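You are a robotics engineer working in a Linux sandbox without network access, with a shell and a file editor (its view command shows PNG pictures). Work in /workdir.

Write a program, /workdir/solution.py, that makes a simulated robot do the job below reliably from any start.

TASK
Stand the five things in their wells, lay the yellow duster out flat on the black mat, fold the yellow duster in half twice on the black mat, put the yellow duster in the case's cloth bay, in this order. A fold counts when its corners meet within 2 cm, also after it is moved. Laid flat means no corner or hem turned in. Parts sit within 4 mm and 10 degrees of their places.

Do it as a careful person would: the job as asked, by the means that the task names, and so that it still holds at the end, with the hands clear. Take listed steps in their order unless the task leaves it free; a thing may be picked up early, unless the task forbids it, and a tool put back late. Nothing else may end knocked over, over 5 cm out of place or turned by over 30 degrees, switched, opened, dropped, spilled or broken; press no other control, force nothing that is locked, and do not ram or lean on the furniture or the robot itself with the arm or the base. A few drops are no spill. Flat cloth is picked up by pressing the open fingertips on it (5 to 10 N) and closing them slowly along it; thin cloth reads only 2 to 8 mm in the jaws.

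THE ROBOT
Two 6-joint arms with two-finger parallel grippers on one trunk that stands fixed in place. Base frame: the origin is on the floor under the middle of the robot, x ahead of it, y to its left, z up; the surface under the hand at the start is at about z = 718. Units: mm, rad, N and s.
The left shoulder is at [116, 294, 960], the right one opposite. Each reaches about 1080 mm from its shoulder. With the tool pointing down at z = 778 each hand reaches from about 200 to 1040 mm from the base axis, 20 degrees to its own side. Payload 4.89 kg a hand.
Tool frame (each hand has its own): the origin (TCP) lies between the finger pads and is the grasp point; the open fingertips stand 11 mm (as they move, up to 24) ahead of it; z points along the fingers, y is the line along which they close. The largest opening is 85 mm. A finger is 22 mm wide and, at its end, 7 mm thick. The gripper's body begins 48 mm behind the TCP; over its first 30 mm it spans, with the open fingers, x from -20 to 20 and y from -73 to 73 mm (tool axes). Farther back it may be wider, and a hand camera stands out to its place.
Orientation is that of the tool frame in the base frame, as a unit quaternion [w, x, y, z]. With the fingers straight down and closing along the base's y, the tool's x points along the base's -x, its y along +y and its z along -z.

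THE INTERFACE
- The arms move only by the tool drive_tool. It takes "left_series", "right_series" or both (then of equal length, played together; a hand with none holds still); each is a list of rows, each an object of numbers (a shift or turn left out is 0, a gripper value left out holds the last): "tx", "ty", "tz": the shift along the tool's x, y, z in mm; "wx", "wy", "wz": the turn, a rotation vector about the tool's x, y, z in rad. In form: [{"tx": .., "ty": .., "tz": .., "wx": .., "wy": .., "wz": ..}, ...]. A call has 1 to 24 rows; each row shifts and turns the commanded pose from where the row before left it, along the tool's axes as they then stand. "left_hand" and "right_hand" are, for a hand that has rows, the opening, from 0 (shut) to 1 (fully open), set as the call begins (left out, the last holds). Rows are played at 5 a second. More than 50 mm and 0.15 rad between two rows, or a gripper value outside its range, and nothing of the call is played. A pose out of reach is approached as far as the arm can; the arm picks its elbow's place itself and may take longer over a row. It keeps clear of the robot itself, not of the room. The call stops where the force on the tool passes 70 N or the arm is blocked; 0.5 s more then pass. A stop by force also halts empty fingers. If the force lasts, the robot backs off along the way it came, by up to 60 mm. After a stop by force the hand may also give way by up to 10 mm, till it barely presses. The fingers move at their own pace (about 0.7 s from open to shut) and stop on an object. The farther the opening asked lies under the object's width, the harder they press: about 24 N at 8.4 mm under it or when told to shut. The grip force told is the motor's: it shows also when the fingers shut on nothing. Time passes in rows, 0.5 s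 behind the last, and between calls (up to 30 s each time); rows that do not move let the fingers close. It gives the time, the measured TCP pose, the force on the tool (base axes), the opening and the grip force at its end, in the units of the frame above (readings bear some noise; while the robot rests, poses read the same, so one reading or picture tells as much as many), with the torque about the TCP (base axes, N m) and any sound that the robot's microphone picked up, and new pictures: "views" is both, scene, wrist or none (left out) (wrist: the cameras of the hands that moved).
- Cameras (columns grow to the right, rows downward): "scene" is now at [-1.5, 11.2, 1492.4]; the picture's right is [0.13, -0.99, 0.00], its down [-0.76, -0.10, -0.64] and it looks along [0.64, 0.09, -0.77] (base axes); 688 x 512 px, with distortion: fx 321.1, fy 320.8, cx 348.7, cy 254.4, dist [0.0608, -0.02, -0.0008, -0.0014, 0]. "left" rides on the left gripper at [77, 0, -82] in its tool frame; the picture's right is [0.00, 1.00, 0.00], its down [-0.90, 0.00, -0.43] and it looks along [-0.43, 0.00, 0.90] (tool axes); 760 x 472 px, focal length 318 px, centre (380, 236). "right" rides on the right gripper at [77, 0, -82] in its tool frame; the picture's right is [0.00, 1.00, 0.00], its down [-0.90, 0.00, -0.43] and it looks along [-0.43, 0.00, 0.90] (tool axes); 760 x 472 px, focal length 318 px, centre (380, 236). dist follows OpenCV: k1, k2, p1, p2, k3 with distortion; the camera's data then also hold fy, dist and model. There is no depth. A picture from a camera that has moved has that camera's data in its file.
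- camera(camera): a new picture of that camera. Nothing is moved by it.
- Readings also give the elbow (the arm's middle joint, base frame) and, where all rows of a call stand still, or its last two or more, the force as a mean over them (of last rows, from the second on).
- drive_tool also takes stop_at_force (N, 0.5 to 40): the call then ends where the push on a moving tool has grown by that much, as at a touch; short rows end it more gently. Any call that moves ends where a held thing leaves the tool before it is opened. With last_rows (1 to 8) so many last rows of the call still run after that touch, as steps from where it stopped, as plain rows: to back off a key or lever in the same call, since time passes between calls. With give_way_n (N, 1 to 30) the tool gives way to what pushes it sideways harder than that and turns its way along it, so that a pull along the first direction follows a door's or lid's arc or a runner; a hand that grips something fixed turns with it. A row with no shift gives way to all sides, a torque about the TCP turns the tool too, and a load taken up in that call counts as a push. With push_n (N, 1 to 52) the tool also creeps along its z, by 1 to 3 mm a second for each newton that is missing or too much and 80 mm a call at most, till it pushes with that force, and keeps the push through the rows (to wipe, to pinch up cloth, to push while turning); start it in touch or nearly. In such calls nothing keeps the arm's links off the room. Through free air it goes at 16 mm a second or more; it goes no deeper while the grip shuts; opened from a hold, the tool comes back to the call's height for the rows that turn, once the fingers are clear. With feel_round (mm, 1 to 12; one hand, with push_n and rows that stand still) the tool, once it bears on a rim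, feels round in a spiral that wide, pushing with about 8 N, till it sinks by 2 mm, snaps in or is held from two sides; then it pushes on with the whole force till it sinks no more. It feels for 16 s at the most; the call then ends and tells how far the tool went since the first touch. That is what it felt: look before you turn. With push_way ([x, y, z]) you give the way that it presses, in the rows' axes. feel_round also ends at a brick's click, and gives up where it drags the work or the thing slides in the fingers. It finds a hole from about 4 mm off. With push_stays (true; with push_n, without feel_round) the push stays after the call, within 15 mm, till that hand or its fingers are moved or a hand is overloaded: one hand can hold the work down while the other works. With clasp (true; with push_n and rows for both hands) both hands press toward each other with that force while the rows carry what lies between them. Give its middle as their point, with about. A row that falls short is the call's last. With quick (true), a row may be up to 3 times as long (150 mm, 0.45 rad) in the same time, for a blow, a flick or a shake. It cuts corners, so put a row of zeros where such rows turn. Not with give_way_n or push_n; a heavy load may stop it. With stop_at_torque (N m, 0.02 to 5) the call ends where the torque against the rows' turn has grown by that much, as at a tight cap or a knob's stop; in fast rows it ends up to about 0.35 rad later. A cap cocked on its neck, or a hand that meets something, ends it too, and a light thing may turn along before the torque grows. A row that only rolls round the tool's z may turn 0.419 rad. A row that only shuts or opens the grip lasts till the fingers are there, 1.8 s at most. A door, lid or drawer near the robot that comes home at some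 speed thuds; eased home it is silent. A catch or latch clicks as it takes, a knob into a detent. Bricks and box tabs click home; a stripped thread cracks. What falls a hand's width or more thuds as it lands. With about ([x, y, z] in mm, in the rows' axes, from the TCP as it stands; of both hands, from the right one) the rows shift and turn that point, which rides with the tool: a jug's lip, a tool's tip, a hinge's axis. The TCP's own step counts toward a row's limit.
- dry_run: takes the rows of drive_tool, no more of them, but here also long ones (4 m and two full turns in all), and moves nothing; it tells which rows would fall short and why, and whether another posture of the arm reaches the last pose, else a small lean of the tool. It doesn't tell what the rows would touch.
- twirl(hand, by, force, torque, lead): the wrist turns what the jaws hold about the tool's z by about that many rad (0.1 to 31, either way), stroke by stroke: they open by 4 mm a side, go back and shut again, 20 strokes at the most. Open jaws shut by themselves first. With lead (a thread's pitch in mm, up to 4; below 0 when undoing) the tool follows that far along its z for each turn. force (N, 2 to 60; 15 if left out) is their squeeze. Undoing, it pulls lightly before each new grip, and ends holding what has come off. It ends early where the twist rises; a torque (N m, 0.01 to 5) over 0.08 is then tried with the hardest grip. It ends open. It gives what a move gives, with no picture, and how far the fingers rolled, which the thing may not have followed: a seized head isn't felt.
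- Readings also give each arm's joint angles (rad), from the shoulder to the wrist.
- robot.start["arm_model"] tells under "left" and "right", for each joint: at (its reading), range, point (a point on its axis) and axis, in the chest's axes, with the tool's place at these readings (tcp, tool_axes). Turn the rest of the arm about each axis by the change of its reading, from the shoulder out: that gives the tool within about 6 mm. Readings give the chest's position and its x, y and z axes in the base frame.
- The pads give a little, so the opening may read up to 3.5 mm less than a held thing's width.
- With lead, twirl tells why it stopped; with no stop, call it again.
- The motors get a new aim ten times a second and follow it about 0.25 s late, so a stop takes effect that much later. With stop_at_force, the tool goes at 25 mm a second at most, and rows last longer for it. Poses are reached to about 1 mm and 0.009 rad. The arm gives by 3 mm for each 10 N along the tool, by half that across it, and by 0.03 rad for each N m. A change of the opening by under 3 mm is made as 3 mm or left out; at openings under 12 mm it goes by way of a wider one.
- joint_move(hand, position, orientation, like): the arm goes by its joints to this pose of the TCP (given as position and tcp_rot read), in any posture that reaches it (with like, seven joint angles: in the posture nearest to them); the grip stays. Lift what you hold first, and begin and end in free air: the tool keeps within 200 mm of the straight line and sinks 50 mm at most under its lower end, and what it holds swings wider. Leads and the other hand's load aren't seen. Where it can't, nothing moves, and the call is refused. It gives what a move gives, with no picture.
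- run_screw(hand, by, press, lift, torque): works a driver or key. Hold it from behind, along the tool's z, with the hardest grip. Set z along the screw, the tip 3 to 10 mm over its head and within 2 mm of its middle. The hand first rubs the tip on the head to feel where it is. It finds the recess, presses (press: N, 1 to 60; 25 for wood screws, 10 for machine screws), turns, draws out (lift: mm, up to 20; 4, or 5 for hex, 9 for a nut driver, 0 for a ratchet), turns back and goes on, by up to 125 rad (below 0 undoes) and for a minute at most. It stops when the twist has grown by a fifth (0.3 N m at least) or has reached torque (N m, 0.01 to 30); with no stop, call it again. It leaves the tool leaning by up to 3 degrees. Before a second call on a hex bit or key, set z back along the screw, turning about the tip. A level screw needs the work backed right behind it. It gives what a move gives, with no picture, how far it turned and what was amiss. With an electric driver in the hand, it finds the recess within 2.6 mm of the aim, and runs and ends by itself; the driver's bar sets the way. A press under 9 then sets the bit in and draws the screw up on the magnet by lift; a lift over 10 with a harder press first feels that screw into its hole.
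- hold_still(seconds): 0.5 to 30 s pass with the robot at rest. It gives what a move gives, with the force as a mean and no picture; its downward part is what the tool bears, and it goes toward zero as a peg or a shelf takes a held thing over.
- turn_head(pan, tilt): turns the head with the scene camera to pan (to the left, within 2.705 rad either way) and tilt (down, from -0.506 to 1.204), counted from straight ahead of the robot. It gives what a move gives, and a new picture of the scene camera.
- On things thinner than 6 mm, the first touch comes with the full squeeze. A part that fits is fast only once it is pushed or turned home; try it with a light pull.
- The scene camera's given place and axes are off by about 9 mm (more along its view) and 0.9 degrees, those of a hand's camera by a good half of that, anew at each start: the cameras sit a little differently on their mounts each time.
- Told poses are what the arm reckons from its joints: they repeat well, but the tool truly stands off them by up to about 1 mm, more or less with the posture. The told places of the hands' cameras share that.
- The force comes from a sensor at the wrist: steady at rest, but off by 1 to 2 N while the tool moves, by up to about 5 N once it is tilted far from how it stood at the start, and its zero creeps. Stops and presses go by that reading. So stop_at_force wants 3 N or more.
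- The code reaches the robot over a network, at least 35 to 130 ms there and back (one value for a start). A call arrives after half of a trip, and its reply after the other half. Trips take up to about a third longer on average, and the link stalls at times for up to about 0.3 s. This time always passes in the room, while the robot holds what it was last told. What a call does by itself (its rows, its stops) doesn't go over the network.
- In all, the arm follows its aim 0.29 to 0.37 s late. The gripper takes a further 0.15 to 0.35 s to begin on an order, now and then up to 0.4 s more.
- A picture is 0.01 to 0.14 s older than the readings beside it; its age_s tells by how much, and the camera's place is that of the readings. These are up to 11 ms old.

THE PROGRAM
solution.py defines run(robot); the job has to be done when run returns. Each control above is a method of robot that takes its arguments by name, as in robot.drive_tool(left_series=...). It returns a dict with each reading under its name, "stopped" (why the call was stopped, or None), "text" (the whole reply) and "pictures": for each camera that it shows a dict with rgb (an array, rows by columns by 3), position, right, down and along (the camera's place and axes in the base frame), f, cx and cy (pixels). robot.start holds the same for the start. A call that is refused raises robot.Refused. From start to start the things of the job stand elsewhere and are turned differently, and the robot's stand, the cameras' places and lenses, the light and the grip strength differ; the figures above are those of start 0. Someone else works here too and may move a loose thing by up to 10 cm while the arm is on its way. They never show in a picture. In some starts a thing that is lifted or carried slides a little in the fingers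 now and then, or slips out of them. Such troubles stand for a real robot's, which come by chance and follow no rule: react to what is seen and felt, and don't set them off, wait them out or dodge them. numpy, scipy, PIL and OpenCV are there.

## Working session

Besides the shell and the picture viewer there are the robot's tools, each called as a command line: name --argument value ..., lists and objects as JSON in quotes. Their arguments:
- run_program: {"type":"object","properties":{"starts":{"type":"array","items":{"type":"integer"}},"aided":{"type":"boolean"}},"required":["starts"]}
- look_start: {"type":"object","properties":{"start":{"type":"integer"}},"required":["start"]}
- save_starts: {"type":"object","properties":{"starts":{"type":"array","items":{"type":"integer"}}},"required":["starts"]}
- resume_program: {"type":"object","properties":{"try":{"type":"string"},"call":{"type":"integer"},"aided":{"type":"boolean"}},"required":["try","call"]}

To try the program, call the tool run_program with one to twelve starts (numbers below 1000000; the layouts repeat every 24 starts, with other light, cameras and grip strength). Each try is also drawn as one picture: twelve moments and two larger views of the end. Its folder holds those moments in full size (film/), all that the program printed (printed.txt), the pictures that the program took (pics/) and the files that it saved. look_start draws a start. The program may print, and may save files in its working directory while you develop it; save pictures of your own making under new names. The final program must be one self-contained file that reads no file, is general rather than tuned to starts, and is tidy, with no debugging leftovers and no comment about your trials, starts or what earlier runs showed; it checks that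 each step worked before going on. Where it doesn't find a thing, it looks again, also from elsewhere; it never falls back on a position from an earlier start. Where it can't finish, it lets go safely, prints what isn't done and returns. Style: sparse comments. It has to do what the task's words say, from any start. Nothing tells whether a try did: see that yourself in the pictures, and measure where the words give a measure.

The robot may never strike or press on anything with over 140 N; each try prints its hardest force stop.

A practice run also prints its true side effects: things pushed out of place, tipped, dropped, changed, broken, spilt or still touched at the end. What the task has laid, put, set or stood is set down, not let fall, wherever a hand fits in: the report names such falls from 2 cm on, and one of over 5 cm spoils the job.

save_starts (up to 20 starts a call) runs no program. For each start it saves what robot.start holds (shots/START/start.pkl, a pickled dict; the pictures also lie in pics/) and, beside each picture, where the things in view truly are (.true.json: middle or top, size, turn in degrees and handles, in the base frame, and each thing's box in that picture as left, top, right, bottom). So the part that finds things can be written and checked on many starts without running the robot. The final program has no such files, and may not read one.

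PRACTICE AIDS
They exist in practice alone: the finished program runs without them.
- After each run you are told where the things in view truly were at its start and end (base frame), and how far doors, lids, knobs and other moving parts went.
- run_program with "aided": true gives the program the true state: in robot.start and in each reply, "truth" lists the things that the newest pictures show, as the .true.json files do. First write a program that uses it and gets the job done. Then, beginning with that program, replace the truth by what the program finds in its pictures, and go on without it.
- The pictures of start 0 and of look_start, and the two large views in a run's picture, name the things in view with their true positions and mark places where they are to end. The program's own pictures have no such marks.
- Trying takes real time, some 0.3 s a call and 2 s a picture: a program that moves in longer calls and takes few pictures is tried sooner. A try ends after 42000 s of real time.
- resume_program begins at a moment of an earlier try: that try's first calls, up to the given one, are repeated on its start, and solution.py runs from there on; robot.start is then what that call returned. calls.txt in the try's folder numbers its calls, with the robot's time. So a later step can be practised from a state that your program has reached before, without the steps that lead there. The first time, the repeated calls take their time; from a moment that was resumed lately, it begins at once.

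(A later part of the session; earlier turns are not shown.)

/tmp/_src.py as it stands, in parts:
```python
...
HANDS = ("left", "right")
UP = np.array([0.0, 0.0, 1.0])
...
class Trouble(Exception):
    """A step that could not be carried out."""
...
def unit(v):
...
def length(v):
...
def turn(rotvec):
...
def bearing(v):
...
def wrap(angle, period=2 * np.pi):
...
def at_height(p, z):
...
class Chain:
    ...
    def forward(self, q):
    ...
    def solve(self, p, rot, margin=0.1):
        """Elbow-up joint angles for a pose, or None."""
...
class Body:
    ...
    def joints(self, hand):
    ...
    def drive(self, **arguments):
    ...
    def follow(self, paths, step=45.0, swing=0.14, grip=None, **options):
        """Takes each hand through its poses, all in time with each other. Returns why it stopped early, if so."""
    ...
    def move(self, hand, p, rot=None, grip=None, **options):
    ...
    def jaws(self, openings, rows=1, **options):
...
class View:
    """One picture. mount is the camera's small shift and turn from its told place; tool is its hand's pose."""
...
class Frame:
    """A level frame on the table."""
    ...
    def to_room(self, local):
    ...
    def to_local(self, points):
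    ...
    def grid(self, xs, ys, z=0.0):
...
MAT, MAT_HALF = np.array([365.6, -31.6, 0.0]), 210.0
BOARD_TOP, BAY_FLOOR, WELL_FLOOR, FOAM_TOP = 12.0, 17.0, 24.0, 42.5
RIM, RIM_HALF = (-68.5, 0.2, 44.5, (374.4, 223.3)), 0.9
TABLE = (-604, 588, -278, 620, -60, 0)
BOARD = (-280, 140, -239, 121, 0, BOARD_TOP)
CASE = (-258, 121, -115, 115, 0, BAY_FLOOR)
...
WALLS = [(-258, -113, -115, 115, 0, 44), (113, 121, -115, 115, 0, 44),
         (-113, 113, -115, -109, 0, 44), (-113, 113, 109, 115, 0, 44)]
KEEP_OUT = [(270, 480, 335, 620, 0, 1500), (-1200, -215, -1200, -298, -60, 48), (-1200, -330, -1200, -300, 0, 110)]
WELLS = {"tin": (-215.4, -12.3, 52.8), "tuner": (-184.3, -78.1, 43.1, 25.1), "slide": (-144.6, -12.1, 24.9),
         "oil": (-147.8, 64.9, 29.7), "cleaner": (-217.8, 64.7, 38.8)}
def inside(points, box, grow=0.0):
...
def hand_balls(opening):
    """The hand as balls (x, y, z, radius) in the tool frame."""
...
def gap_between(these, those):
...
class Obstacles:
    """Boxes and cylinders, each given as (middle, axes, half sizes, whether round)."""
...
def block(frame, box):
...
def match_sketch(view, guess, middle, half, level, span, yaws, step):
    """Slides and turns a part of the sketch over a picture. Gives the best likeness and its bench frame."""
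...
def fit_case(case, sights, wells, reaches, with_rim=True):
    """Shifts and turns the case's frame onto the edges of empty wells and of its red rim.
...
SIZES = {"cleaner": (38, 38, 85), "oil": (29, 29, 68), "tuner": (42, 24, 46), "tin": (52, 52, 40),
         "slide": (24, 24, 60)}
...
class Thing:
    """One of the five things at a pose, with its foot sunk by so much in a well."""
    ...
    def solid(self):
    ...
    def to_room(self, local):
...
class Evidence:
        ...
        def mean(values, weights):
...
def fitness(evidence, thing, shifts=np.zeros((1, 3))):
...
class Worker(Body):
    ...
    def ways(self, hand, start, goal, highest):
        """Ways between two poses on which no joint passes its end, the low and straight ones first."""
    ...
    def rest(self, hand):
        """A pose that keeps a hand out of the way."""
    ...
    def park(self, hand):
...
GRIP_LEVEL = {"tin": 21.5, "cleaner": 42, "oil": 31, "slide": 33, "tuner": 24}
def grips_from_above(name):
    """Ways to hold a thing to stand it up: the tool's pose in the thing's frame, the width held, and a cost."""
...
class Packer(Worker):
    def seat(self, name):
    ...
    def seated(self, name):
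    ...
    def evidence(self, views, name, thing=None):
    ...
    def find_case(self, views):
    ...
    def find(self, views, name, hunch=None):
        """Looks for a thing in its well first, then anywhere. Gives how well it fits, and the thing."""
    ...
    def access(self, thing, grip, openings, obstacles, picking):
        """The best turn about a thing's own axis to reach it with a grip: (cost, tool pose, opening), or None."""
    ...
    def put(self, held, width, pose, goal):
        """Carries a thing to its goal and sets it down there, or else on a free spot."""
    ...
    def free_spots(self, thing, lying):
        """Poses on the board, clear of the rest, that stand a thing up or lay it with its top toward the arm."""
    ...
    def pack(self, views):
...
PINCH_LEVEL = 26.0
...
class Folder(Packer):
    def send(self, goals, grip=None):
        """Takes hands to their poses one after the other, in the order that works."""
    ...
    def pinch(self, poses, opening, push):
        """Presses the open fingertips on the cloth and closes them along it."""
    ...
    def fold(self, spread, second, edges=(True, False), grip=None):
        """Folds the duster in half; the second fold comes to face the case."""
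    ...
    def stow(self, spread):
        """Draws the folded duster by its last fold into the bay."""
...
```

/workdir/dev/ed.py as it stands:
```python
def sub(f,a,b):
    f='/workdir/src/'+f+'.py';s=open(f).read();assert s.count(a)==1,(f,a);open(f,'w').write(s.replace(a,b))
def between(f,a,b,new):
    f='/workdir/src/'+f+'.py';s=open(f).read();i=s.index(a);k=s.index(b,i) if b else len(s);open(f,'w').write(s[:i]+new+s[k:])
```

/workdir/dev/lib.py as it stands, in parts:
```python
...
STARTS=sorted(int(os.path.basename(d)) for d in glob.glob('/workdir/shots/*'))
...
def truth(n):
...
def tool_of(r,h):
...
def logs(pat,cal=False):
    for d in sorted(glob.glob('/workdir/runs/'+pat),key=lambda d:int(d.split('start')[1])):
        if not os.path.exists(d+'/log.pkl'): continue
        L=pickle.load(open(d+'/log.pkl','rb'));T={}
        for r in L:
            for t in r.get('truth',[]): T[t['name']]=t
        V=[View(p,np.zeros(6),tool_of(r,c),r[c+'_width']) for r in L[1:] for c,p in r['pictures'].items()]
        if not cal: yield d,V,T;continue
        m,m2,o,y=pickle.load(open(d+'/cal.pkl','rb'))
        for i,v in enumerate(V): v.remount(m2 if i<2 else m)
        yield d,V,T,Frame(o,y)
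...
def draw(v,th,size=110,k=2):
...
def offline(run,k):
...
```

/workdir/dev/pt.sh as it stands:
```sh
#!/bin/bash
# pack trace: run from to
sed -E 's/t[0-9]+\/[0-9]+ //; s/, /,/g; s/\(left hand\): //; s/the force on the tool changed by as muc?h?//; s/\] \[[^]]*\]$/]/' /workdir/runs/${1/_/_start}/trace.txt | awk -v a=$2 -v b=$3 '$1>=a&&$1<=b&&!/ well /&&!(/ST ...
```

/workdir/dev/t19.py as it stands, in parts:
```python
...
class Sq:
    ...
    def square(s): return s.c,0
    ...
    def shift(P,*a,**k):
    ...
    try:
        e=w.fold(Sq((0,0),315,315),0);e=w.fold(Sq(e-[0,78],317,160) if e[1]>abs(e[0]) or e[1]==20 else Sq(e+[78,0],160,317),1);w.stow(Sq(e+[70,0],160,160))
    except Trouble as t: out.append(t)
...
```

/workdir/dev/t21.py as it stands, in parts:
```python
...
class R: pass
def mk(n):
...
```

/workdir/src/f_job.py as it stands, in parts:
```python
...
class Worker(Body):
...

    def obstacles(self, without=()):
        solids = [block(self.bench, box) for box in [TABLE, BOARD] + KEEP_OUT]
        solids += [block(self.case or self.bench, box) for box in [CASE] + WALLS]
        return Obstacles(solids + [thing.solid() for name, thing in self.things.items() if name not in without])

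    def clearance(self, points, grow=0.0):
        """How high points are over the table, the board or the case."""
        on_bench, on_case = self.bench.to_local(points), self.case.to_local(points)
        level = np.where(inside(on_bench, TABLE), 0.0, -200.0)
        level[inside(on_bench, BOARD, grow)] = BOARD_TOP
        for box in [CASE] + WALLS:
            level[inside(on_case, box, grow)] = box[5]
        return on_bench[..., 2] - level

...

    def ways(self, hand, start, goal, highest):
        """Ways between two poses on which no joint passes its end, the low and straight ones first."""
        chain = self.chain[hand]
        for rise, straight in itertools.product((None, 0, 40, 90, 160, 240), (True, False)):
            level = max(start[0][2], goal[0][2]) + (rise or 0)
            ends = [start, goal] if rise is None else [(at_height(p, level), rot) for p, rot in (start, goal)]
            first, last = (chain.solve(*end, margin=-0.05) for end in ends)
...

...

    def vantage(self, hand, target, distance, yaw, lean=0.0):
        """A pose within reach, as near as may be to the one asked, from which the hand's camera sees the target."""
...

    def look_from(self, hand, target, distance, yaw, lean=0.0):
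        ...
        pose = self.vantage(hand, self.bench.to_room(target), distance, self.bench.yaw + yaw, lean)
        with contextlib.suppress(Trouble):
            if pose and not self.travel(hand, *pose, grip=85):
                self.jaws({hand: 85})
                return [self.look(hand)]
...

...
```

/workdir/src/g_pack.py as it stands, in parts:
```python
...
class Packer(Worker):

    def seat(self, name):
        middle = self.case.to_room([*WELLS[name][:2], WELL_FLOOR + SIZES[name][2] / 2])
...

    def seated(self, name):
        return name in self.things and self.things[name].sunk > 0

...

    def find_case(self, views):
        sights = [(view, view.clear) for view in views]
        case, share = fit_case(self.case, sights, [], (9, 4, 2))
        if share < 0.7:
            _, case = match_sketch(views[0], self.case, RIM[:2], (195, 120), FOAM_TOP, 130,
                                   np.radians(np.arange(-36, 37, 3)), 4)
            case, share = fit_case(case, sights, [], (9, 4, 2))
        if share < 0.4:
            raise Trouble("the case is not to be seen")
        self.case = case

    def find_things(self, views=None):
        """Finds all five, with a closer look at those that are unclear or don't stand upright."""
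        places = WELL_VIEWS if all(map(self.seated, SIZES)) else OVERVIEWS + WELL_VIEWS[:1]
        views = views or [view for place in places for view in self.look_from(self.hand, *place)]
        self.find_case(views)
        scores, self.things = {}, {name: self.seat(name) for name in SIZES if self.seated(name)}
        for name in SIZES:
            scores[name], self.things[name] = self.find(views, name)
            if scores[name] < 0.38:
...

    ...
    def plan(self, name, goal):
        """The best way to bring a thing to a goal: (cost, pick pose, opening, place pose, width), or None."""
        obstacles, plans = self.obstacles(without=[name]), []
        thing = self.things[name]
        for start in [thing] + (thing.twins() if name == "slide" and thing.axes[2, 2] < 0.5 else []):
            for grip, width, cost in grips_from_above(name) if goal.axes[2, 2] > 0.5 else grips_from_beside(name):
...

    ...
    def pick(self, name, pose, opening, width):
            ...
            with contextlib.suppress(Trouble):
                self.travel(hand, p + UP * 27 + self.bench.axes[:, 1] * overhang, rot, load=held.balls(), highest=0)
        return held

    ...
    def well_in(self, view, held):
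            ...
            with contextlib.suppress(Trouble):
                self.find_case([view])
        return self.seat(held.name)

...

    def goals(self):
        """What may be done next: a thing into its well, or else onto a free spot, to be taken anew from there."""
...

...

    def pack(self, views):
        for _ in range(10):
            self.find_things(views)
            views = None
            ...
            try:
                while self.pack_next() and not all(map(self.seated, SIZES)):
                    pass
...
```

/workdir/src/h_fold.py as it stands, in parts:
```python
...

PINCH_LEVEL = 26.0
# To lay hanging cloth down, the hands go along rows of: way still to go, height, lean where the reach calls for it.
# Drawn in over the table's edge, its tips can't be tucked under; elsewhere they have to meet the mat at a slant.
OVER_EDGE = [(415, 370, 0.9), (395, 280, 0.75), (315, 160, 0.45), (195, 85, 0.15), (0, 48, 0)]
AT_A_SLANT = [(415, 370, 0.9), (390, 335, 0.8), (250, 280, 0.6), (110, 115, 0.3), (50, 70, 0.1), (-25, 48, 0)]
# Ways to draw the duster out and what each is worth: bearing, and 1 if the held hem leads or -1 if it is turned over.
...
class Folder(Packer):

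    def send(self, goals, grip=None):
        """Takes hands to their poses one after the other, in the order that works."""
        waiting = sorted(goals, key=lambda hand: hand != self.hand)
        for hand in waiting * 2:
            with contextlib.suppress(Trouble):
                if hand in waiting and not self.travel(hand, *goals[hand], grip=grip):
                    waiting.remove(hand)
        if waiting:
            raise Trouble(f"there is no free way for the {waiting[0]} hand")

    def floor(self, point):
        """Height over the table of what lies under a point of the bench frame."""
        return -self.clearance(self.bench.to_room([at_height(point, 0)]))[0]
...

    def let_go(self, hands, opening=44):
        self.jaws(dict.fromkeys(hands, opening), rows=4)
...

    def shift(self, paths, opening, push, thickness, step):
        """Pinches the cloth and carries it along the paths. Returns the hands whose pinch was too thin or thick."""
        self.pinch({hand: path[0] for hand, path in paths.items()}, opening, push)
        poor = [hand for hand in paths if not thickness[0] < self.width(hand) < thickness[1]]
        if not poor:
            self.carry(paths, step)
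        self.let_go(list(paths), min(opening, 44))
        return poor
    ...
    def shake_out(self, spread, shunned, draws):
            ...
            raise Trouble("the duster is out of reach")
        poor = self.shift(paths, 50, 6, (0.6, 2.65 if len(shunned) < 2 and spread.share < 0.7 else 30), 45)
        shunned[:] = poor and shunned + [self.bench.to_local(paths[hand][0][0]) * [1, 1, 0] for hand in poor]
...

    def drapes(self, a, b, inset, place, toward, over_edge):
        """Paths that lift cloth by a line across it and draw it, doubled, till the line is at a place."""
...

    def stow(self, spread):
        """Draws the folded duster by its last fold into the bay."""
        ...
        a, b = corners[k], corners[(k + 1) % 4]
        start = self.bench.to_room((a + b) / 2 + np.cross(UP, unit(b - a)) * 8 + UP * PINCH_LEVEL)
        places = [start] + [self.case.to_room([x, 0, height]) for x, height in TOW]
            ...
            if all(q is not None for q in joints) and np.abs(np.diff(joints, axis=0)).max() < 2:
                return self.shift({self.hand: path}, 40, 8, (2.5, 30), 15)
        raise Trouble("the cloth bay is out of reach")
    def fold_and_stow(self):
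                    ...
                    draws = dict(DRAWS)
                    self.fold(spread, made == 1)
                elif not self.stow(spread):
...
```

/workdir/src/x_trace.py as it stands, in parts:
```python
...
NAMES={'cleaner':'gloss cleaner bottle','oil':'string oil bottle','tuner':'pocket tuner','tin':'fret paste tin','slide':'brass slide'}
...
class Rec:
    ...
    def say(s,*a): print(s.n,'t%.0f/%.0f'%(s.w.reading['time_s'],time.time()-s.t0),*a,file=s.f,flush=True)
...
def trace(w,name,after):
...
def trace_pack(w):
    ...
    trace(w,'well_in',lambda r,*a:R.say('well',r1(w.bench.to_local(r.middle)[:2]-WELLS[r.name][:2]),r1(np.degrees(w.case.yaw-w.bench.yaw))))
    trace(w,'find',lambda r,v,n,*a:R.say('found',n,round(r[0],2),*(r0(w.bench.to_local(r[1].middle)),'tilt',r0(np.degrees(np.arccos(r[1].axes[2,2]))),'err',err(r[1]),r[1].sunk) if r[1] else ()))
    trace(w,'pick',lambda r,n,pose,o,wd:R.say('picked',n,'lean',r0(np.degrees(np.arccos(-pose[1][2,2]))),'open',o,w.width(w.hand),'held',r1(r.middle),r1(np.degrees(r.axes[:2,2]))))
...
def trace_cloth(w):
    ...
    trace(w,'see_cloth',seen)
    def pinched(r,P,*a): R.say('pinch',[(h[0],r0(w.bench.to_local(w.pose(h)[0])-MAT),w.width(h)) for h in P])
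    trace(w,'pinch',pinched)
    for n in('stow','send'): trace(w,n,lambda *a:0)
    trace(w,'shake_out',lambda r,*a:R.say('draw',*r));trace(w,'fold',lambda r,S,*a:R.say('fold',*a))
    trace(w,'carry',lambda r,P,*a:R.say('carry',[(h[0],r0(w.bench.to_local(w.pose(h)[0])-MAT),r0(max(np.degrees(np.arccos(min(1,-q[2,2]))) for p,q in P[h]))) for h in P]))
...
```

View /workdir/dev/m1.png

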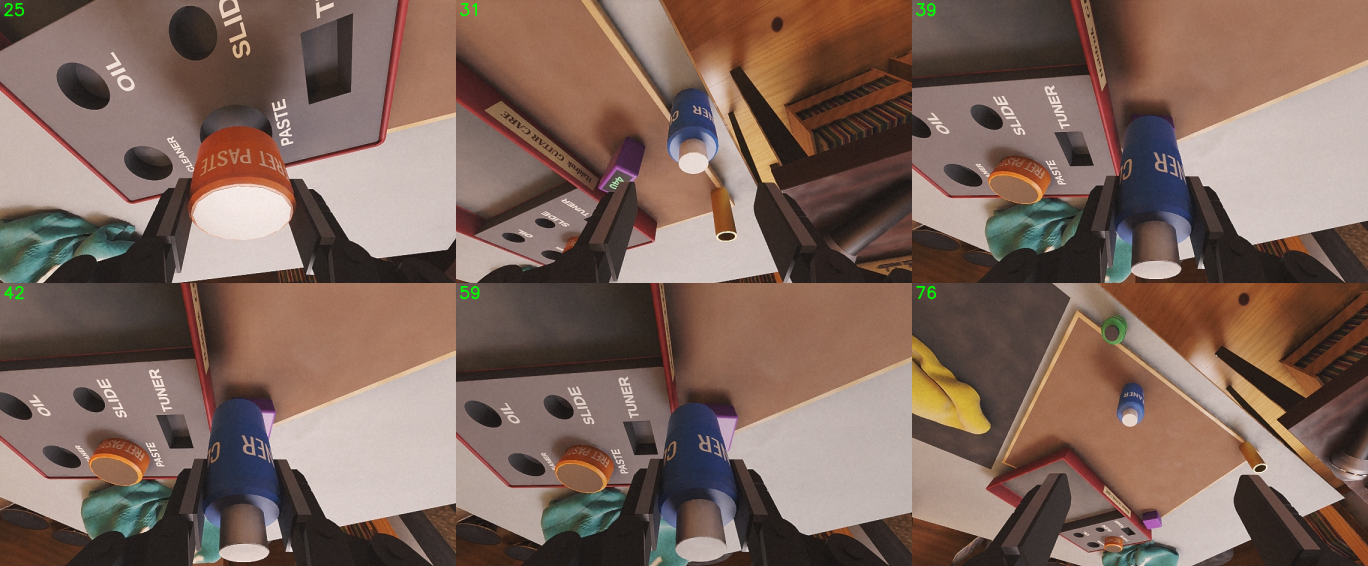

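```bash
cd /workdir && dev/pt.sh 031_119 100 175; python - <<'E'
exec(open('/workdir/dev/lib.py').read())
print(truth(2009)['pocket tuner']);print(truth(22)['string oil bottle'])
E
sed -n '/^class Evidence/,/^def snap/p' src/d_things.py
```

```text
103 picked tuner lean 1 open 50 24.0 held [-0.3,0.1,24.6]|106 in_hand [-0.8,-0.2,25.8] [0.5,0.0] err [-0.4,-0.2,-2.1] 1|108 lowered True [-1.2,-0.7,-0.9]|116 found cleaner 0.56 [-220,68,66] tilt 8 err [-2.9,3.6,-1.0] 0.0|116 found oil 0.58 [-147,68,61] tilt 11 err [-0.1,3.6,2.4] 0.0|116 found tuner 0.76 [-185,-78,47] tilt 4 err [-0.6,0.8,-0.5] 0.0|116 found tin 0.58 [-219,-10,43] tilt 11 err [-3.3,2.6,-0.7] 0.0|116 found slide 0.58 [-154,-10,56] tilt 21 err [-9.8,2.1,1.7] 0.0|122 found cleaner 0.52 [-216,68,67] tilt 6 err [1.3,3.6,-0.4] 0.0|128 picked tin lean 41 open 68 53.1 held [14.3,-0.4,23.2]|131 in_hand [13.4,-0.0,23.3] [-34.1,0.0] err [-2.4,-0.0,-0.9] 11|133 lowered True [-0.3,-0.1,-3.3]|141 picked oil lean 32 open 55 28.8 held [9.9,-0.3,19.9]|144 in_hand [12.4,-0.1,22.9] [-22.6,0.1] err [2.9,-1.7,-1.4] 2|148 in_hand [12.3,-0.2,23.6] [-21.7,0.1] err [3.1,-1.5,-0.6] 10|150    STOP row 4  [0.4,-0.6,-1.9] [-1.2,-0.6,-0.5]|150 lowered True [0.2,0.5,3.2]|164 found cleaner 0.53 [-220,68,67] tilt 7 err [-2.3,3.7,-0.1] 0.0|164 found oil 0.66 [84,-186,47] tilt 1 err [0.7,0.7,1.2] 0.0|164 found tuner 0.57 [-186,-82,43] tilt 17 err [-2.0,-2.8,-4.2] 0.0|164 found tin 0.25 [92,85,29] tilt 5 err [449.6,108.3,7.6] 0.0|164 found slide 0.54 [-146,-10,51] tilt 1 err [-0.7,0.6,-3.2] 0.0|170 found cleaner 0.53 [-217,69,66] tilt 6 err [0.8,4.6,-1.0] 0.0|
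{'name': 'pocket tuner', 'centre': [1115.0, 253.0, 753.0], 'size': [42.0, 24.0, 46.0], 'yaw': 17.0, 'tilt': 0, 'foot_top_z': [730.0, 776.0], 'box': [338, 400, 358, 433]}
{'name': 'string oil bottle', 'centre': [822.0, 705.0, 736.0], 'size': [29.0, 29.0, 68.0], 'yaw': 55.0, 'tilt': 90, 'foot_top_z': [716.0, 756.0], 'box': [360, 419, 385, 450]}
class Evidence:
    """What one picture tells about one of the things."""

    def __init__(self, view, name, white, bench, others=()):
        self.view = view
        colours = view.smooth * np.float32(white.mean() / white)
        logs = np.log(colours + 25)
        self.tint = tint(name, colours).astype(np.float32)
        self.layers = np.dstack([logs.mean(axis=2), 2 * (logs[..., 0] - logs[..., 1]),
                                 2 * (logs[..., 1] - logs[..., 2])])
        dx, dy = (cv2.Sobel(self.layers, cv2.CV_32F, *order) / 8 for order in ((1, 0), (0, 1)))
        self.tensor = np.dstack([np.sum(a * b, axis=2) for a, b in ((dx, dx), (dx, dy), (dy, dy))])
        self.usable = view.clear.copy()
        for other in others:
            self.usable &= ~view.shadow(other.skin())
        rows, columns = np.indices(view.grey.shape)
        self.telling = self.usable.copy()
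        if name in ("tin", "slide"):
            # The floor and the duster have much the same colours as these two.
            over_table = inside(bench.to_local(view.on_level(np.dstack([columns, rows]), bench.origin[2])), TABLE, -8)
            blobs, _ = ndimage.label(over_table & (yellowness(colours) > 0.3))
            large = np.bincount(blobs.ravel()) > 5000 * view.scale(bench.to_room(MAT)) ** 2
            self.telling &= over_table & ~ndimage.binary_dilation(large[blobs] & (blobs > 0), iterations=3)
        bright = colours.max(axis=2) / white.mean()
        light, dark, plain = ramp(bright, 0.5, 0.8), ramp(-bright, -0.7, -0.45), 1 - self.tint
        digits = ramp(cv2.blur(logs[..., 1] - logs[..., 0], (5, 5)), -0.05, 0.05)
        self.crown = {"cleaner": plain * light, "oil": plain * (0.4 + 0.6 * dark), "slide": dark, "tin": plain,
                      "tuner": 2 * digits - 0.5}[name]

    def lines(self, thing, spacing):
        """Outline points, their pixels and their outward normals in the picture."""
        points, along = thing.outline(self.view.place, spacing)
        pixels = self.view.project(points)
        normals = (self.view.project(points + along) - pixels)[:, ::-1] * [1, -1]
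        return points, pixels, normals / np.maximum(length(normals), 1e-9)[:, None]

    def scores(self, thing, shifts=np.zeros((1, 3))):
        """For shifted copies of a thing: how well edges and colour fit, and how much of it is in view."""
        _, pixels, normals = self.lines(thing, 5.0)
        middle = self.view.project(thing.middle)
        slides = self.view.project(thing.middle + shifts)[:, None] - middle
        hull = cv2.convexHull(np.float32(self.view.project(thing.skin(1, levels=2))))[:, 0]
        hull = np.vstack([hull, (hull + np.roll(hull, 1, axis=0)) / 2])
        centre = (hull.min(axis=0) + hull.max(axis=0)) / 2

        def at(places):
            spots = np.clip((places + slides).round().astype(int), 0, np.array(self.tint.shape[::-1]) - 1)
            return spots[..., 1], spots[..., 0]

        def mean(values, weights):
            return np.sum(values * weights, axis=1) / (weights.sum(axis=1) + 2)

        spots = at(pixels)
        tensor, seen = self.tensor[spots], self.usable[spots]
        across = np.sum(tensor * np.column_stack([normals[:, 0] ** 2, 2 * normals.prod(axis=1), normals[:, 1] ** 2]), 2)
        edges = mean((across / (tensor[..., 0] + tensor[..., 2] + 0.04 ** 2)) ** 2, seen)
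        inner = at(np.vstack([centre + (hull - centre) * k for k in (0.75, 0.92)]))
        outer = at(centre + (hull - centre) * 1.3)
        colour = mean(self.tint[inner], self.telling[inner]) - mean(self.tint[outer], self.telling[outer])
        top = at(self.view.project(thing.crown(self.view.place)))
        return 0.6 * edges + 0.35 * colour + 0.2 * mean(self.crown[top] - 0.5, self.usable[top]), seen.mean(axis=1)

    def edges(self, thing, reach):
        """Outline points, the pixels of the edges found near them, and the normals there."""
        points, pixels, normals = self.lines(thing, 2.5)
        steps = np.arange(-reach - 1, reach + 1.01, 0.25)
        lines = np.clip(pixels[:, None] + steps[:, None] * normals[:, None], -9, 9999).astype(np.float32)
        profile = cv2.remap(self.layers, lines, None, cv2.INTER_CUBIC)
        slope = length(ndimage.gaussian_filter1d(profile, 2.0, axis=1, order=1, mode="nearest")) * 4
        peaks = slope * (slope == ndimage.maximum_filter1d(slope, 5, axis=1)) * (np.abs(steps) < reach)
        best = (np.sqrt(peaks) * (1 - 0.5 * (steps / reach) ** 2)).argmax(axis=1)
        pixels = pixels + steps[best][:, None] * normals
        spots = np.clip(pixels.round().astype(int), 0, np.array(self.tint.shape[::-1]) - 1)
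        found = self.usable[spots[:, 1], spots[:, 0]] & (peaks[np.arange(len(best)), best] > 0.025)
        return points[found], pixels[found], normals[found]


def fitness(evidence, thing, shifts=np.zeros((1, 3))):
    scores, shares = np.array([e.scores(thing, shifts) for e in evidence]).transpose(1, 0, 2)
    return np.sum(scores * shares, axis=0) / (shares.sum(axis=0) + 0.1 * len(evidence))


def snap(evidence, thing, reaches, leeway=(10, 10, 10, 0.3, 0.3, 0.3), axes=np.eye(3)):
```

```bash
cd /workdir && cat > dev/t22.py <<'E'
exec(open('/workdir/dev/lib.py').read())
D=pickle.load(open('runs/031_start119/log2.pkl','rb'))
w,_=offline('031_start119',1);print(D['mount'])
def vs(a,b): return [View(p,D['mount'][c],tool_of(r,c),r[c+'_width']) for r in D['log'] if a<r['n']<=b for c,p in r['pictures'].items() if c!='scene']
V=vs(80,82)+vs(108,116);rows=[]
for v in V:
    print(w.bench.to_local(v.place).round(),[fitness(w.evidence([v],n,w.seat(n)),w.seat(n))[0].round(2) for n in SIZES])
    rows.append(np.hstack([draw(v,w.seat(n),130) for n in SIZES]))
cv2.imwrite('dev/m1.png',np.vstack(rows))
print([(r['n'],p['f'],p['age_s']) for r in D['log'] if 70<r['n']<120 for p in r['pictures'].values()])
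w.things={n:w.seat(n) for n in SIZES};V=V[1:];w.find_case(V);print(w.bench.to_local(w.case.origin),np.degrees(w.case.yaw-w.bench.yaw));print([(round(s,2),t.sunk) for s,t in (w.find(V,n) for n in SIZES)])
E
python dev/t22.py | sed 's/np.float64//g'
```

```text
{'left': array([-0.35, -0.39,  9.55, -0.01, -0.  , -0.  ]), 'right': array([0., 0., 0., 0., 0., 0.])}
[-79. -22. 302.] [(0.6), (0.68), (0.01), (0.57), (0.13)]
[-79. -24. 302.] [(0.53), (0.66), (0.79), (0.54), (0.66)]
[-144. -106.  295.] [(0.66), (0.68), (0.87), (0.61), (0.56)]
[(73, 317.9, 0.099), (76, 317.9, 0.098), (79, 317.9, 0.131), (82, 317.9, 0.117), (84, 317.9, 0.105), (91, 317.9, 0.109), (98, 317.9, 0.11), (106, 317.9, 0.107), (113, 317.9, 0.108), (116, 317.9, 0.104), (119, 317.9, 0.114)]
[-143.27   -2.71    0.  ] 0.07048781072706521
[((0.56), 0.0), ((0.58), 0.0), ((0.76), 0.0), ((0.58), 0.0), ((0.58), 0.0)]
```

View /workdir/dev/m1.png

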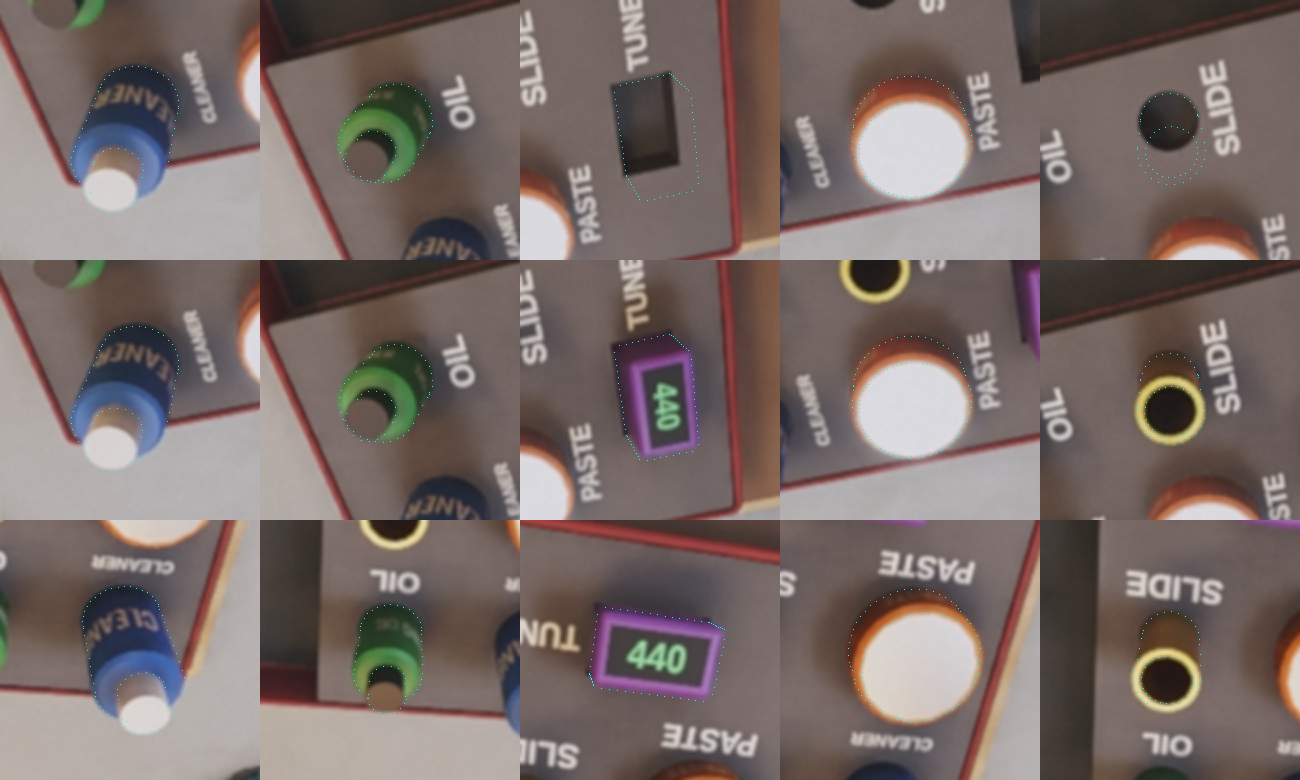

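```bash
cd /workdir && python - <<'E'
exec(open('dev/ed.py').read())
between('f_job','    def obstacles','    def clearance','''    def obstacles(self, things=None):
        solids = [block(self.bench, box) for box in [TABLE, BOARD] + KEEP_OUT]
        solids += [block(self.case or self.bench, box) for box in [CASE] + WALLS]
        return Obstacles(solids + [thing.solid() for thing in (self.things.values() if things is None else things)])

''')
between('f_job','    def ways','    def vantage','''    def ways(self, hand, start, goal):
        """Ways between two poses on which no joint passes its end, the low and straight ones first."""
        chain = self.chain[hand]
        for bend, rise, straight in itertools.product((0, 80, 170), (None, 0, 40, 90, 160, 240), (True, False)):
            level = max(start[0][2], goal[0][2]) + (rise or 0)
            ends = [start, goal] if rise is None else [(at_height(p, level), rot) for p, rot in (start, goal)]
            first, last = (chain.solve(*end, margin=-0.05) for end in ends)
            if first is None or last is None:
                continue
            count = int(max(np.abs(last - first).max() / 0.12, (length(ends[1][0] - ends[0][0]) + bend) / 35)) + 2
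            way = []
            for share in np.linspace(0, 1, count)[1:-1]:
                p, rot = chain.forward(first + (last - first) * share)[:2]
                p = ends[0][0] + (ends[1][0] - ends[0][0]) * share if straight else p
                way.append((p + unit(at_height(chain.base - p, 0)) * bend * np.sin(np.pi * share), rot))
            yield [ends[0], *way, ends[1], goal]

    def travel(self, hand, p, rot, grip=None, load=None, **options):
        """Goes to a pose through free air. load gives balls for what the hand carries."""
        chain, other = self.chain[hand], HANDS[hand == "left"]
        local = np.vstack([hand_balls(self.width(hand)), hand_balls(self.width(hand) if grip is None else grip)]
                          + ([] if load is None else [load]))
        obstacles = self.obstacles()
        idle = self.balls(other, *self.pose(other), self.joints(other), hand_balls(self.width(other)))

        def gap(pose):
            q = chain.solve(*pose, margin=-0.05)
            if q is None:
                return -np.inf
            balls = self.balls(hand, *pose, q, local)
            return min(obstacles.gap(balls), gap_between(balls, idle) - 20)

        if gap(self.pose(hand)) == -np.inf:
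            self.move(hand, self.pose(hand)[0] + unit(chain.base + UP * 100 - self.pose(hand)[0]) * 40)
        start = self.pose(hand)
        ends, gaps = np.array([start[0], p]), np.array([max(gap(start), -40), max(gap((p, rot)), 0)])
        for margin in (20, 6):
            for way in self.ways(hand, start, (p, rot)):
                if all(gap(pose) > min(margin, *(gaps - 2 + length(ends - pose[0]) * np.where(gaps < 0, 0.7, 0.1)))
                       for pose in way):
                    way = [b for a, b in zip([start] + way, way)
                           if length(a[0] - b[0]) > 0.05 or not np.allclose(a[1], b[1], atol=1e-3)] or way[-1:]
                    return self.follow({hand: way}, grip=None if grip is None else {hand: grip}, **options)
        raise Trouble(f"there is no free way for the {hand} hand")

''')
sub('g_pack',"""self.travel(hand, p + UP * 27 + self.bench.axes[:, 1] * overhang, rot, load=held.balls(), highest=0)""","""self.travel(hand, p + UP * 27 + self.bench.axes[:, 1] * overhang, rot, load=held.balls() + [0, 0, 0, 4])""")
between('g_pack','    def seat(','    def seated','''    def seat(self, name, case=None):
        case = case or self.case
        middle = case.to_room([*WELLS[name][:2], WELL_FLOOR + SIZES[name][2] / 2])
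        return Thing(name, middle, case.axes, FOAM_TOP - WELL_FLOOR)

''')
between('g_pack','    def find_case','    def find_things','''    def find_case(self, views):
        """Looks for the case, which is loose, where it was and then, if its rim fits badly, farther off."""
        def likeness(fit):
            case, share = fit
            return share + 0.3 * (fit is fits[0]) + sum(
                max(fitness(self.evidence(views, name), self.seat(name, case))[0],
                    fit_case(case, sights, [name], (3,), with_rim=False)[1]) for name in WELLS)

        sights = [(view, view.clear) for view in views]
        fits = [fit_case(self.case, sights, [], (9, 4, 2))]
        if fits[0][1] < 0.7:
            guesses = [match_sketch(view, self.case, RIM[:2], (195, 120), FOAM_TOP, 130,
                                    np.radians(np.arange(-36, 37, 3)), 4)[1] for view in views[:2]]
            fits += [fit_case(guess, sights, [], (9, 4, 2)) for guess in guesses]
            fits = [max(fits, key=likeness)]
        if fits[0][1] > 0.35:
            self.case = fits[0][0]

''')
sub('g_pack',"""            with contextlib.suppress(Trouble):
                self.find_case([view])
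""","""            self.find_case([view])
""")
sub('g_pack',"""        obstacles, plans = self.obstacles(without=[name]), []
        thing = self.things[name]
""","""        thing, plans = self.things[name], []
        obstacles = self.obstacles([other for other in self.things.values() if other is not thing])
""")
between('g_pack','    def goals','    def pack(','''    def open_wells(self, filled):
        """The wells that a hand can get at while these are filled."""
        obstacles = self.obstacles(map(self.seat, filled))
        return {name for name in WELLS if name not in filled and any(
            self.access(self.seat(name), grip, [width + 10], obstacles, False)
            for grip, width, _ in grips_from_above(name))}

    def goals(self, shifted):
        """What may be done next: a thing into its well, unless it bars another, or else onto a free spot."""
        done = list(filter(self.seated, WELLS))
        waiting = [name for name in GRIP_LEVEL if name in self.things and name not in done]
        reachable = self.open_wells(done)
        yield from (self.seat(name) for name in waiting if self.open_wells(done + [name]) == reachable - {name})
        for times, lying, name in itertools.product(range(3), (False, True), waiting):
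            if shifted[name] == times:
                yield from self.free_spots(self.things[name], lying)
        yield from map(self.seat, waiting)

    def pack_next(self, shifted):
        for goal in self.goals(shifted):
            plan = self.plan(goal.name, goal)
            if plan:
                _, pick, opening, place, width = plan
                self.put(self.pick(goal.name, pick, opening, width), width, place, goal)
                shifted[goal.name] += not goal.sunk
                return self.seated(goal.name)
        raise Trouble("what is left can't be reached")

''')
sub('g_pack',"""        for _ in range(10):
""","""        shifted = collections.Counter()
        for _ in range(12):
""")
sub('g_pack',"while self.pack_next()","while self.pack_next(shifted)")

between('h_fold','    def send','    def floor','''    def send(self, goals, grip=None):
        """Takes hands to their poses one after the other, in the order that works."""
        for hands in ([self.hand, self.idle], [self.idle, self.hand], [self.hand, self.idle]):
            with contextlib.suppress(Trouble):
                if not any(self.travel(hand, *goals[hand], grip=grip) for hand in hands):
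                    return
            for hand in hands:
                with contextlib.suppress(Trouble):
                    self.park(hand)
        raise Trouble("there is no free way for the hands")

''')
between('h_fold','    def pinch','    def let_go','''    def pinch(self, poses, grip, inward=None):
        """Presses the open fingertips on the cloth and closes them along it.

        With inward, a bench direction, the finger on that side stays put and the other gathers all layers against it.
        """
        inward = np.zeros(3) if inward is None else self.bench.axes @ inward
        poses = {hand: (p - inward * grip.opening / 2, rot) for hand, (p, rot) in poses.items()}
        self.send({hand: (poses[hand][0] + UP * 70, poses[hand][1]) if hand in poses else self.rest(hand)
                   for hand in HANDS}, grip.opening)
        self.follow({hand: [(p + UP * 12, rot), (p + UP * 5, rot), (p, rot)] for hand, (p, rot) in poses.items()},
                    step=20)
        self.jaws(dict.fromkeys(poses, grip.opening), rows=3, push_n=grip.push)
        openings = np.linspace(grip.opening, 0, 4 if inward.any() else 2)
        for before, now in zip(openings, openings[1:]):
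            self.drive(**{hand + "_series": [{"ty": float(rot[:, 1] @ inward * (before - now) / 2 * (row == 1))}
                                             for row in range(5)] for hand, (_, rot) in poses.items()},
                       **{hand + "_hand": float(now / 85) for hand in poses}, push_n=grip.push)

''')
sub('h_fold','def shift(self, paths, opening, push, thickness, step):','def shift(self, paths, grip, step, inward=None):')
sub('h_fold','paths.items()}, opening, push)','paths.items()}, grip, inward)')
sub('h_fold','thickness[0] < self.width(hand) < thickness[1]','grip.thinnest < self.width(hand) < grip.thickest')
sub('h_fold','min(opening, 44))','min(grip.opening, 44))')
sub('h_fold','50, 6, (0.6, 2.65 if len(shunned) < 2 and spread.share < 0.7 else 30), 45)','Grip(50, 6, 0.6, 2.65 if len(shunned) < 2 and spread.share < 0.7 else 30), 45)')
sub('h_fold','PINCH_LEVEL = 26.0\n','''PINCH_LEVEL = 26.0
# How much of an edge with several layers a pinch gathers.
GATHER = 38
Grip = collections.namedtuple("Grip", "opening push thinnest thickest")
''')
between('h_fold','    def drapes','    def stow','''    def fold(self, spread, edges=(True, False)):
        """Lifts the flat duster by its middle line and lays it down doubled."""
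        corners = spread.square()[0]
        middles = (corners + np.roll(corners, 1, axis=0)) / 2
        lines = sorted([middles[::2], middles[1::2]], key=lambda line: abs(line[1] - line[0])[1])
        for over_edge, toward, way, aside, (a, b) in itertools.product(
                edges, (np.pi / 2, np.pi), (90, 55, 20), (0, 35, -35), lines):
            track = Frame(MAT + turn(UP * toward) @ [way, aside, 0], toward)
            edge = -inside(track.grid(-np.arange(900), [0]), TABLE).sum()
            course = [(edge - 50, 205), (edge - 45, 120), (edge + 40, 95)] if over_edge else [
                (edge + 30, 205), (edge + 35, 170), (edge + 150, 130)]
            for swing in sorted((wrap(toward + side * np.pi / 2 - bearing(b - a)) for side in (-1, 1)), key=abs):
                for paths in self.drapes(a, b, 20, swing, track, course + [(-60, 62), (0, 42)]):
                    return self.shift(paths, Grip(44, 6, 0.6, 6), 22)
        raise Trouble("the duster is out of reach")

    def fold_again(self, spread, edges=(True, False)):
        """Lifts the halved duster by one end, draws it out toward the case and lays that end back on the other."""
        corners = spread.square()[0]
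        sides = sorted(zip(corners, np.roll(corners, -1, axis=0)), key=lambda side: length(side[1] - side[0]))
        a, b = max(sides[:2], key=lambda side: (side[1] - side[0]) @ [1, 1, 0])
        inward, free = np.cross(UP, unit(b - a)), np.mean([length(q - p) for p, q in sides[2:]]) - GATHER - 6
        for over_edge, way, aside in itertools.product(edges, (140, 110, 85), (0, 35, -35, 70, -70)):
            track = Frame(MAT + [-way, aside, 0], np.pi)
            edge, end = track.origin[0] - TABLE[1], GATHER - 11 - free
            course = [(edge - 55, 350), (edge - 45, 270), (edge + 40, 150), (edge + 160, 85)] if over_edge else [
                (edge + 20, 350), (edge + 30, 315), (edge + 160, 270), (-70, 110)]
            course += [(0, 55), (-45, 105), (end / 2 - 10, 125), (end + 45, 100), (end + 8, 65), (end, 48)]
            for paths in self.drapes(a + inward * GATHER, b + inward * GATHER, 23, wrap(np.pi / 2 - bearing(b - a)),
                                     track, course):
                return self.shift(paths, Grip(GATHER + 6, 8, 2.0, 14), 22, inward)
        raise Trouble("the duster is out of reach")

    def drapes(self, a, b, inset, swing, track, course):
        """Paths that lift the line from a to b, swing it round and take it through (place, height) along a track."""
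        span, angle = length(b - a) - 2 * inset, bearing(b - a)
        return self.paths([(*(a + b)[:2] / 2, height, angle, span, 0) for height in (PINCH_LEVEL, course[0][1])]
                          + [(*track.to_room([x, 0, height]), angle + swing, span, 0) for x, height in course])

''')
sub('h_fold',"        start = self.bench.to_room((a + b) / 2 + np.cross(UP, unit(b - a)) * 8 + UP * PINCH_LEVEL)","        inward = np.cross(UP, unit(b - a))\n        start = self.bench.to_room((a + b) / 2 + inward * (GATHER if deep else 8) + UP * PINCH_LEVEL)")
sub('h_fold',"def stow(self, spread)","def stow(self, spread, deep=True)")
sub('h_fold',"40, 8, (2.5, 30), 15)","Grip(GATHER + 6 if deep else 40, 8, 2.5, 30), 15, inward if deep else None)")
sub('h_fold',"self.fold(spread, made == 1)","(self.fold_again if made else self.fold)(spread)")
sub('x_trace',"trace(w,'fold',lambda r,S,*a:R.say('fold',*a))","[trace(w,n,lambda r,S,*a,n=n:R.say('fold',n,*a)) for n in('fold','fold_again','stow')]")
sub('x_trace',"for n in('stow','send')","for n in('send',)")
sub('x_trace',"np.arccos(r[1].axes[2,2])","np.arccos(min(1,r[1].axes[2,2]))")
E
sed -i 's/e=w.fold(Sq((0,0),315,315),0);e=w.fold(/e=w.fold(Sq((0,0),315,315));e=w.fold_again(/; s/160,317),1);w.stow(Sq(e+\[70,0\]/160,317));w.stow(Sq(e-[55,0]/' dev/t19.py
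cat > dev/t25.py <<'E'
exec(open('/workdir/dev/t21.py').read().split("if __name__")[0])
for n in [int(a) for a in sys.argv[1:]] or STARTS:
    w=mk(n);T=truth(n);w.things={};out=[];t0=time.time()
    for k,v in NAMES.items():
        if v in T: t=T[v];w.things[k]=Thing(k,np.array(t['centre']),turn(UP*np.radians(t['yaw']))@turn([0,np.pi/2*(t['tilt']>60),0]))
    sh=collections.Counter()
    while not all(map(w.seated,w.things)):
        g=next((g for g in w.goals(sh) if w.plan(g.name,g)),None)
        if g is None: out.append('FAIL');break
        w.things[g.name]=g;sh[g.name]+=not g.sunk;out.append(g.name[:3]+('' if g.sunk else '*'))
    if len(out)>6 or 'FAIL' in out: print(n,*out,round(time.time()-t0),flush=True)
E
(python dev/t25.py > /tmp/t25.txt 2>&1 &) ; python dev/t19.py | sed 's/np.float64//g'; sleep 200; cat /tmp/t25.txt
```

```text
[([0, 90], 'E', (0.0)), ([106, 0], 'E', (0.2))] 24
[([0, 90], 'E', (0.0)), ([106, 0], 'E', (0.1))] 11
[([0, 90], 'E', (0.0)), ([106, 0], 'E', (0.4))] 39
[Trouble('the duster is out of reach')] [20]
[([0, 90], 'E', (0.0)), ([136, 0], 'E', (0.1))] [23, 71, 1007]
[([-90, 0], 'E', (0.0)), ([106, 0], 'E', (0.4))] [25, 107, 1003, 1009, 2005]
[([0, 90], 'E', (0.0)), ([136, -35], 'E', (0.4))] [47, 2015]
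[([0, 90], 'E', (0.0)), ([106, -35], 'slant', (0.1))] [100, 2009]
[([0, 90], 'E', (0.0)), ([106, -35], 'E', (0.1))] [2034]
47 tin oil sli tun cle* cle* cle* FAIL 4
2003 tin sli tun cle* oil* oil cle* cle* FAIL 10
2009 tin cle oil sli FAIL 3
2015 tin oil sli tun cle* cle* cle* FAIL 4
```

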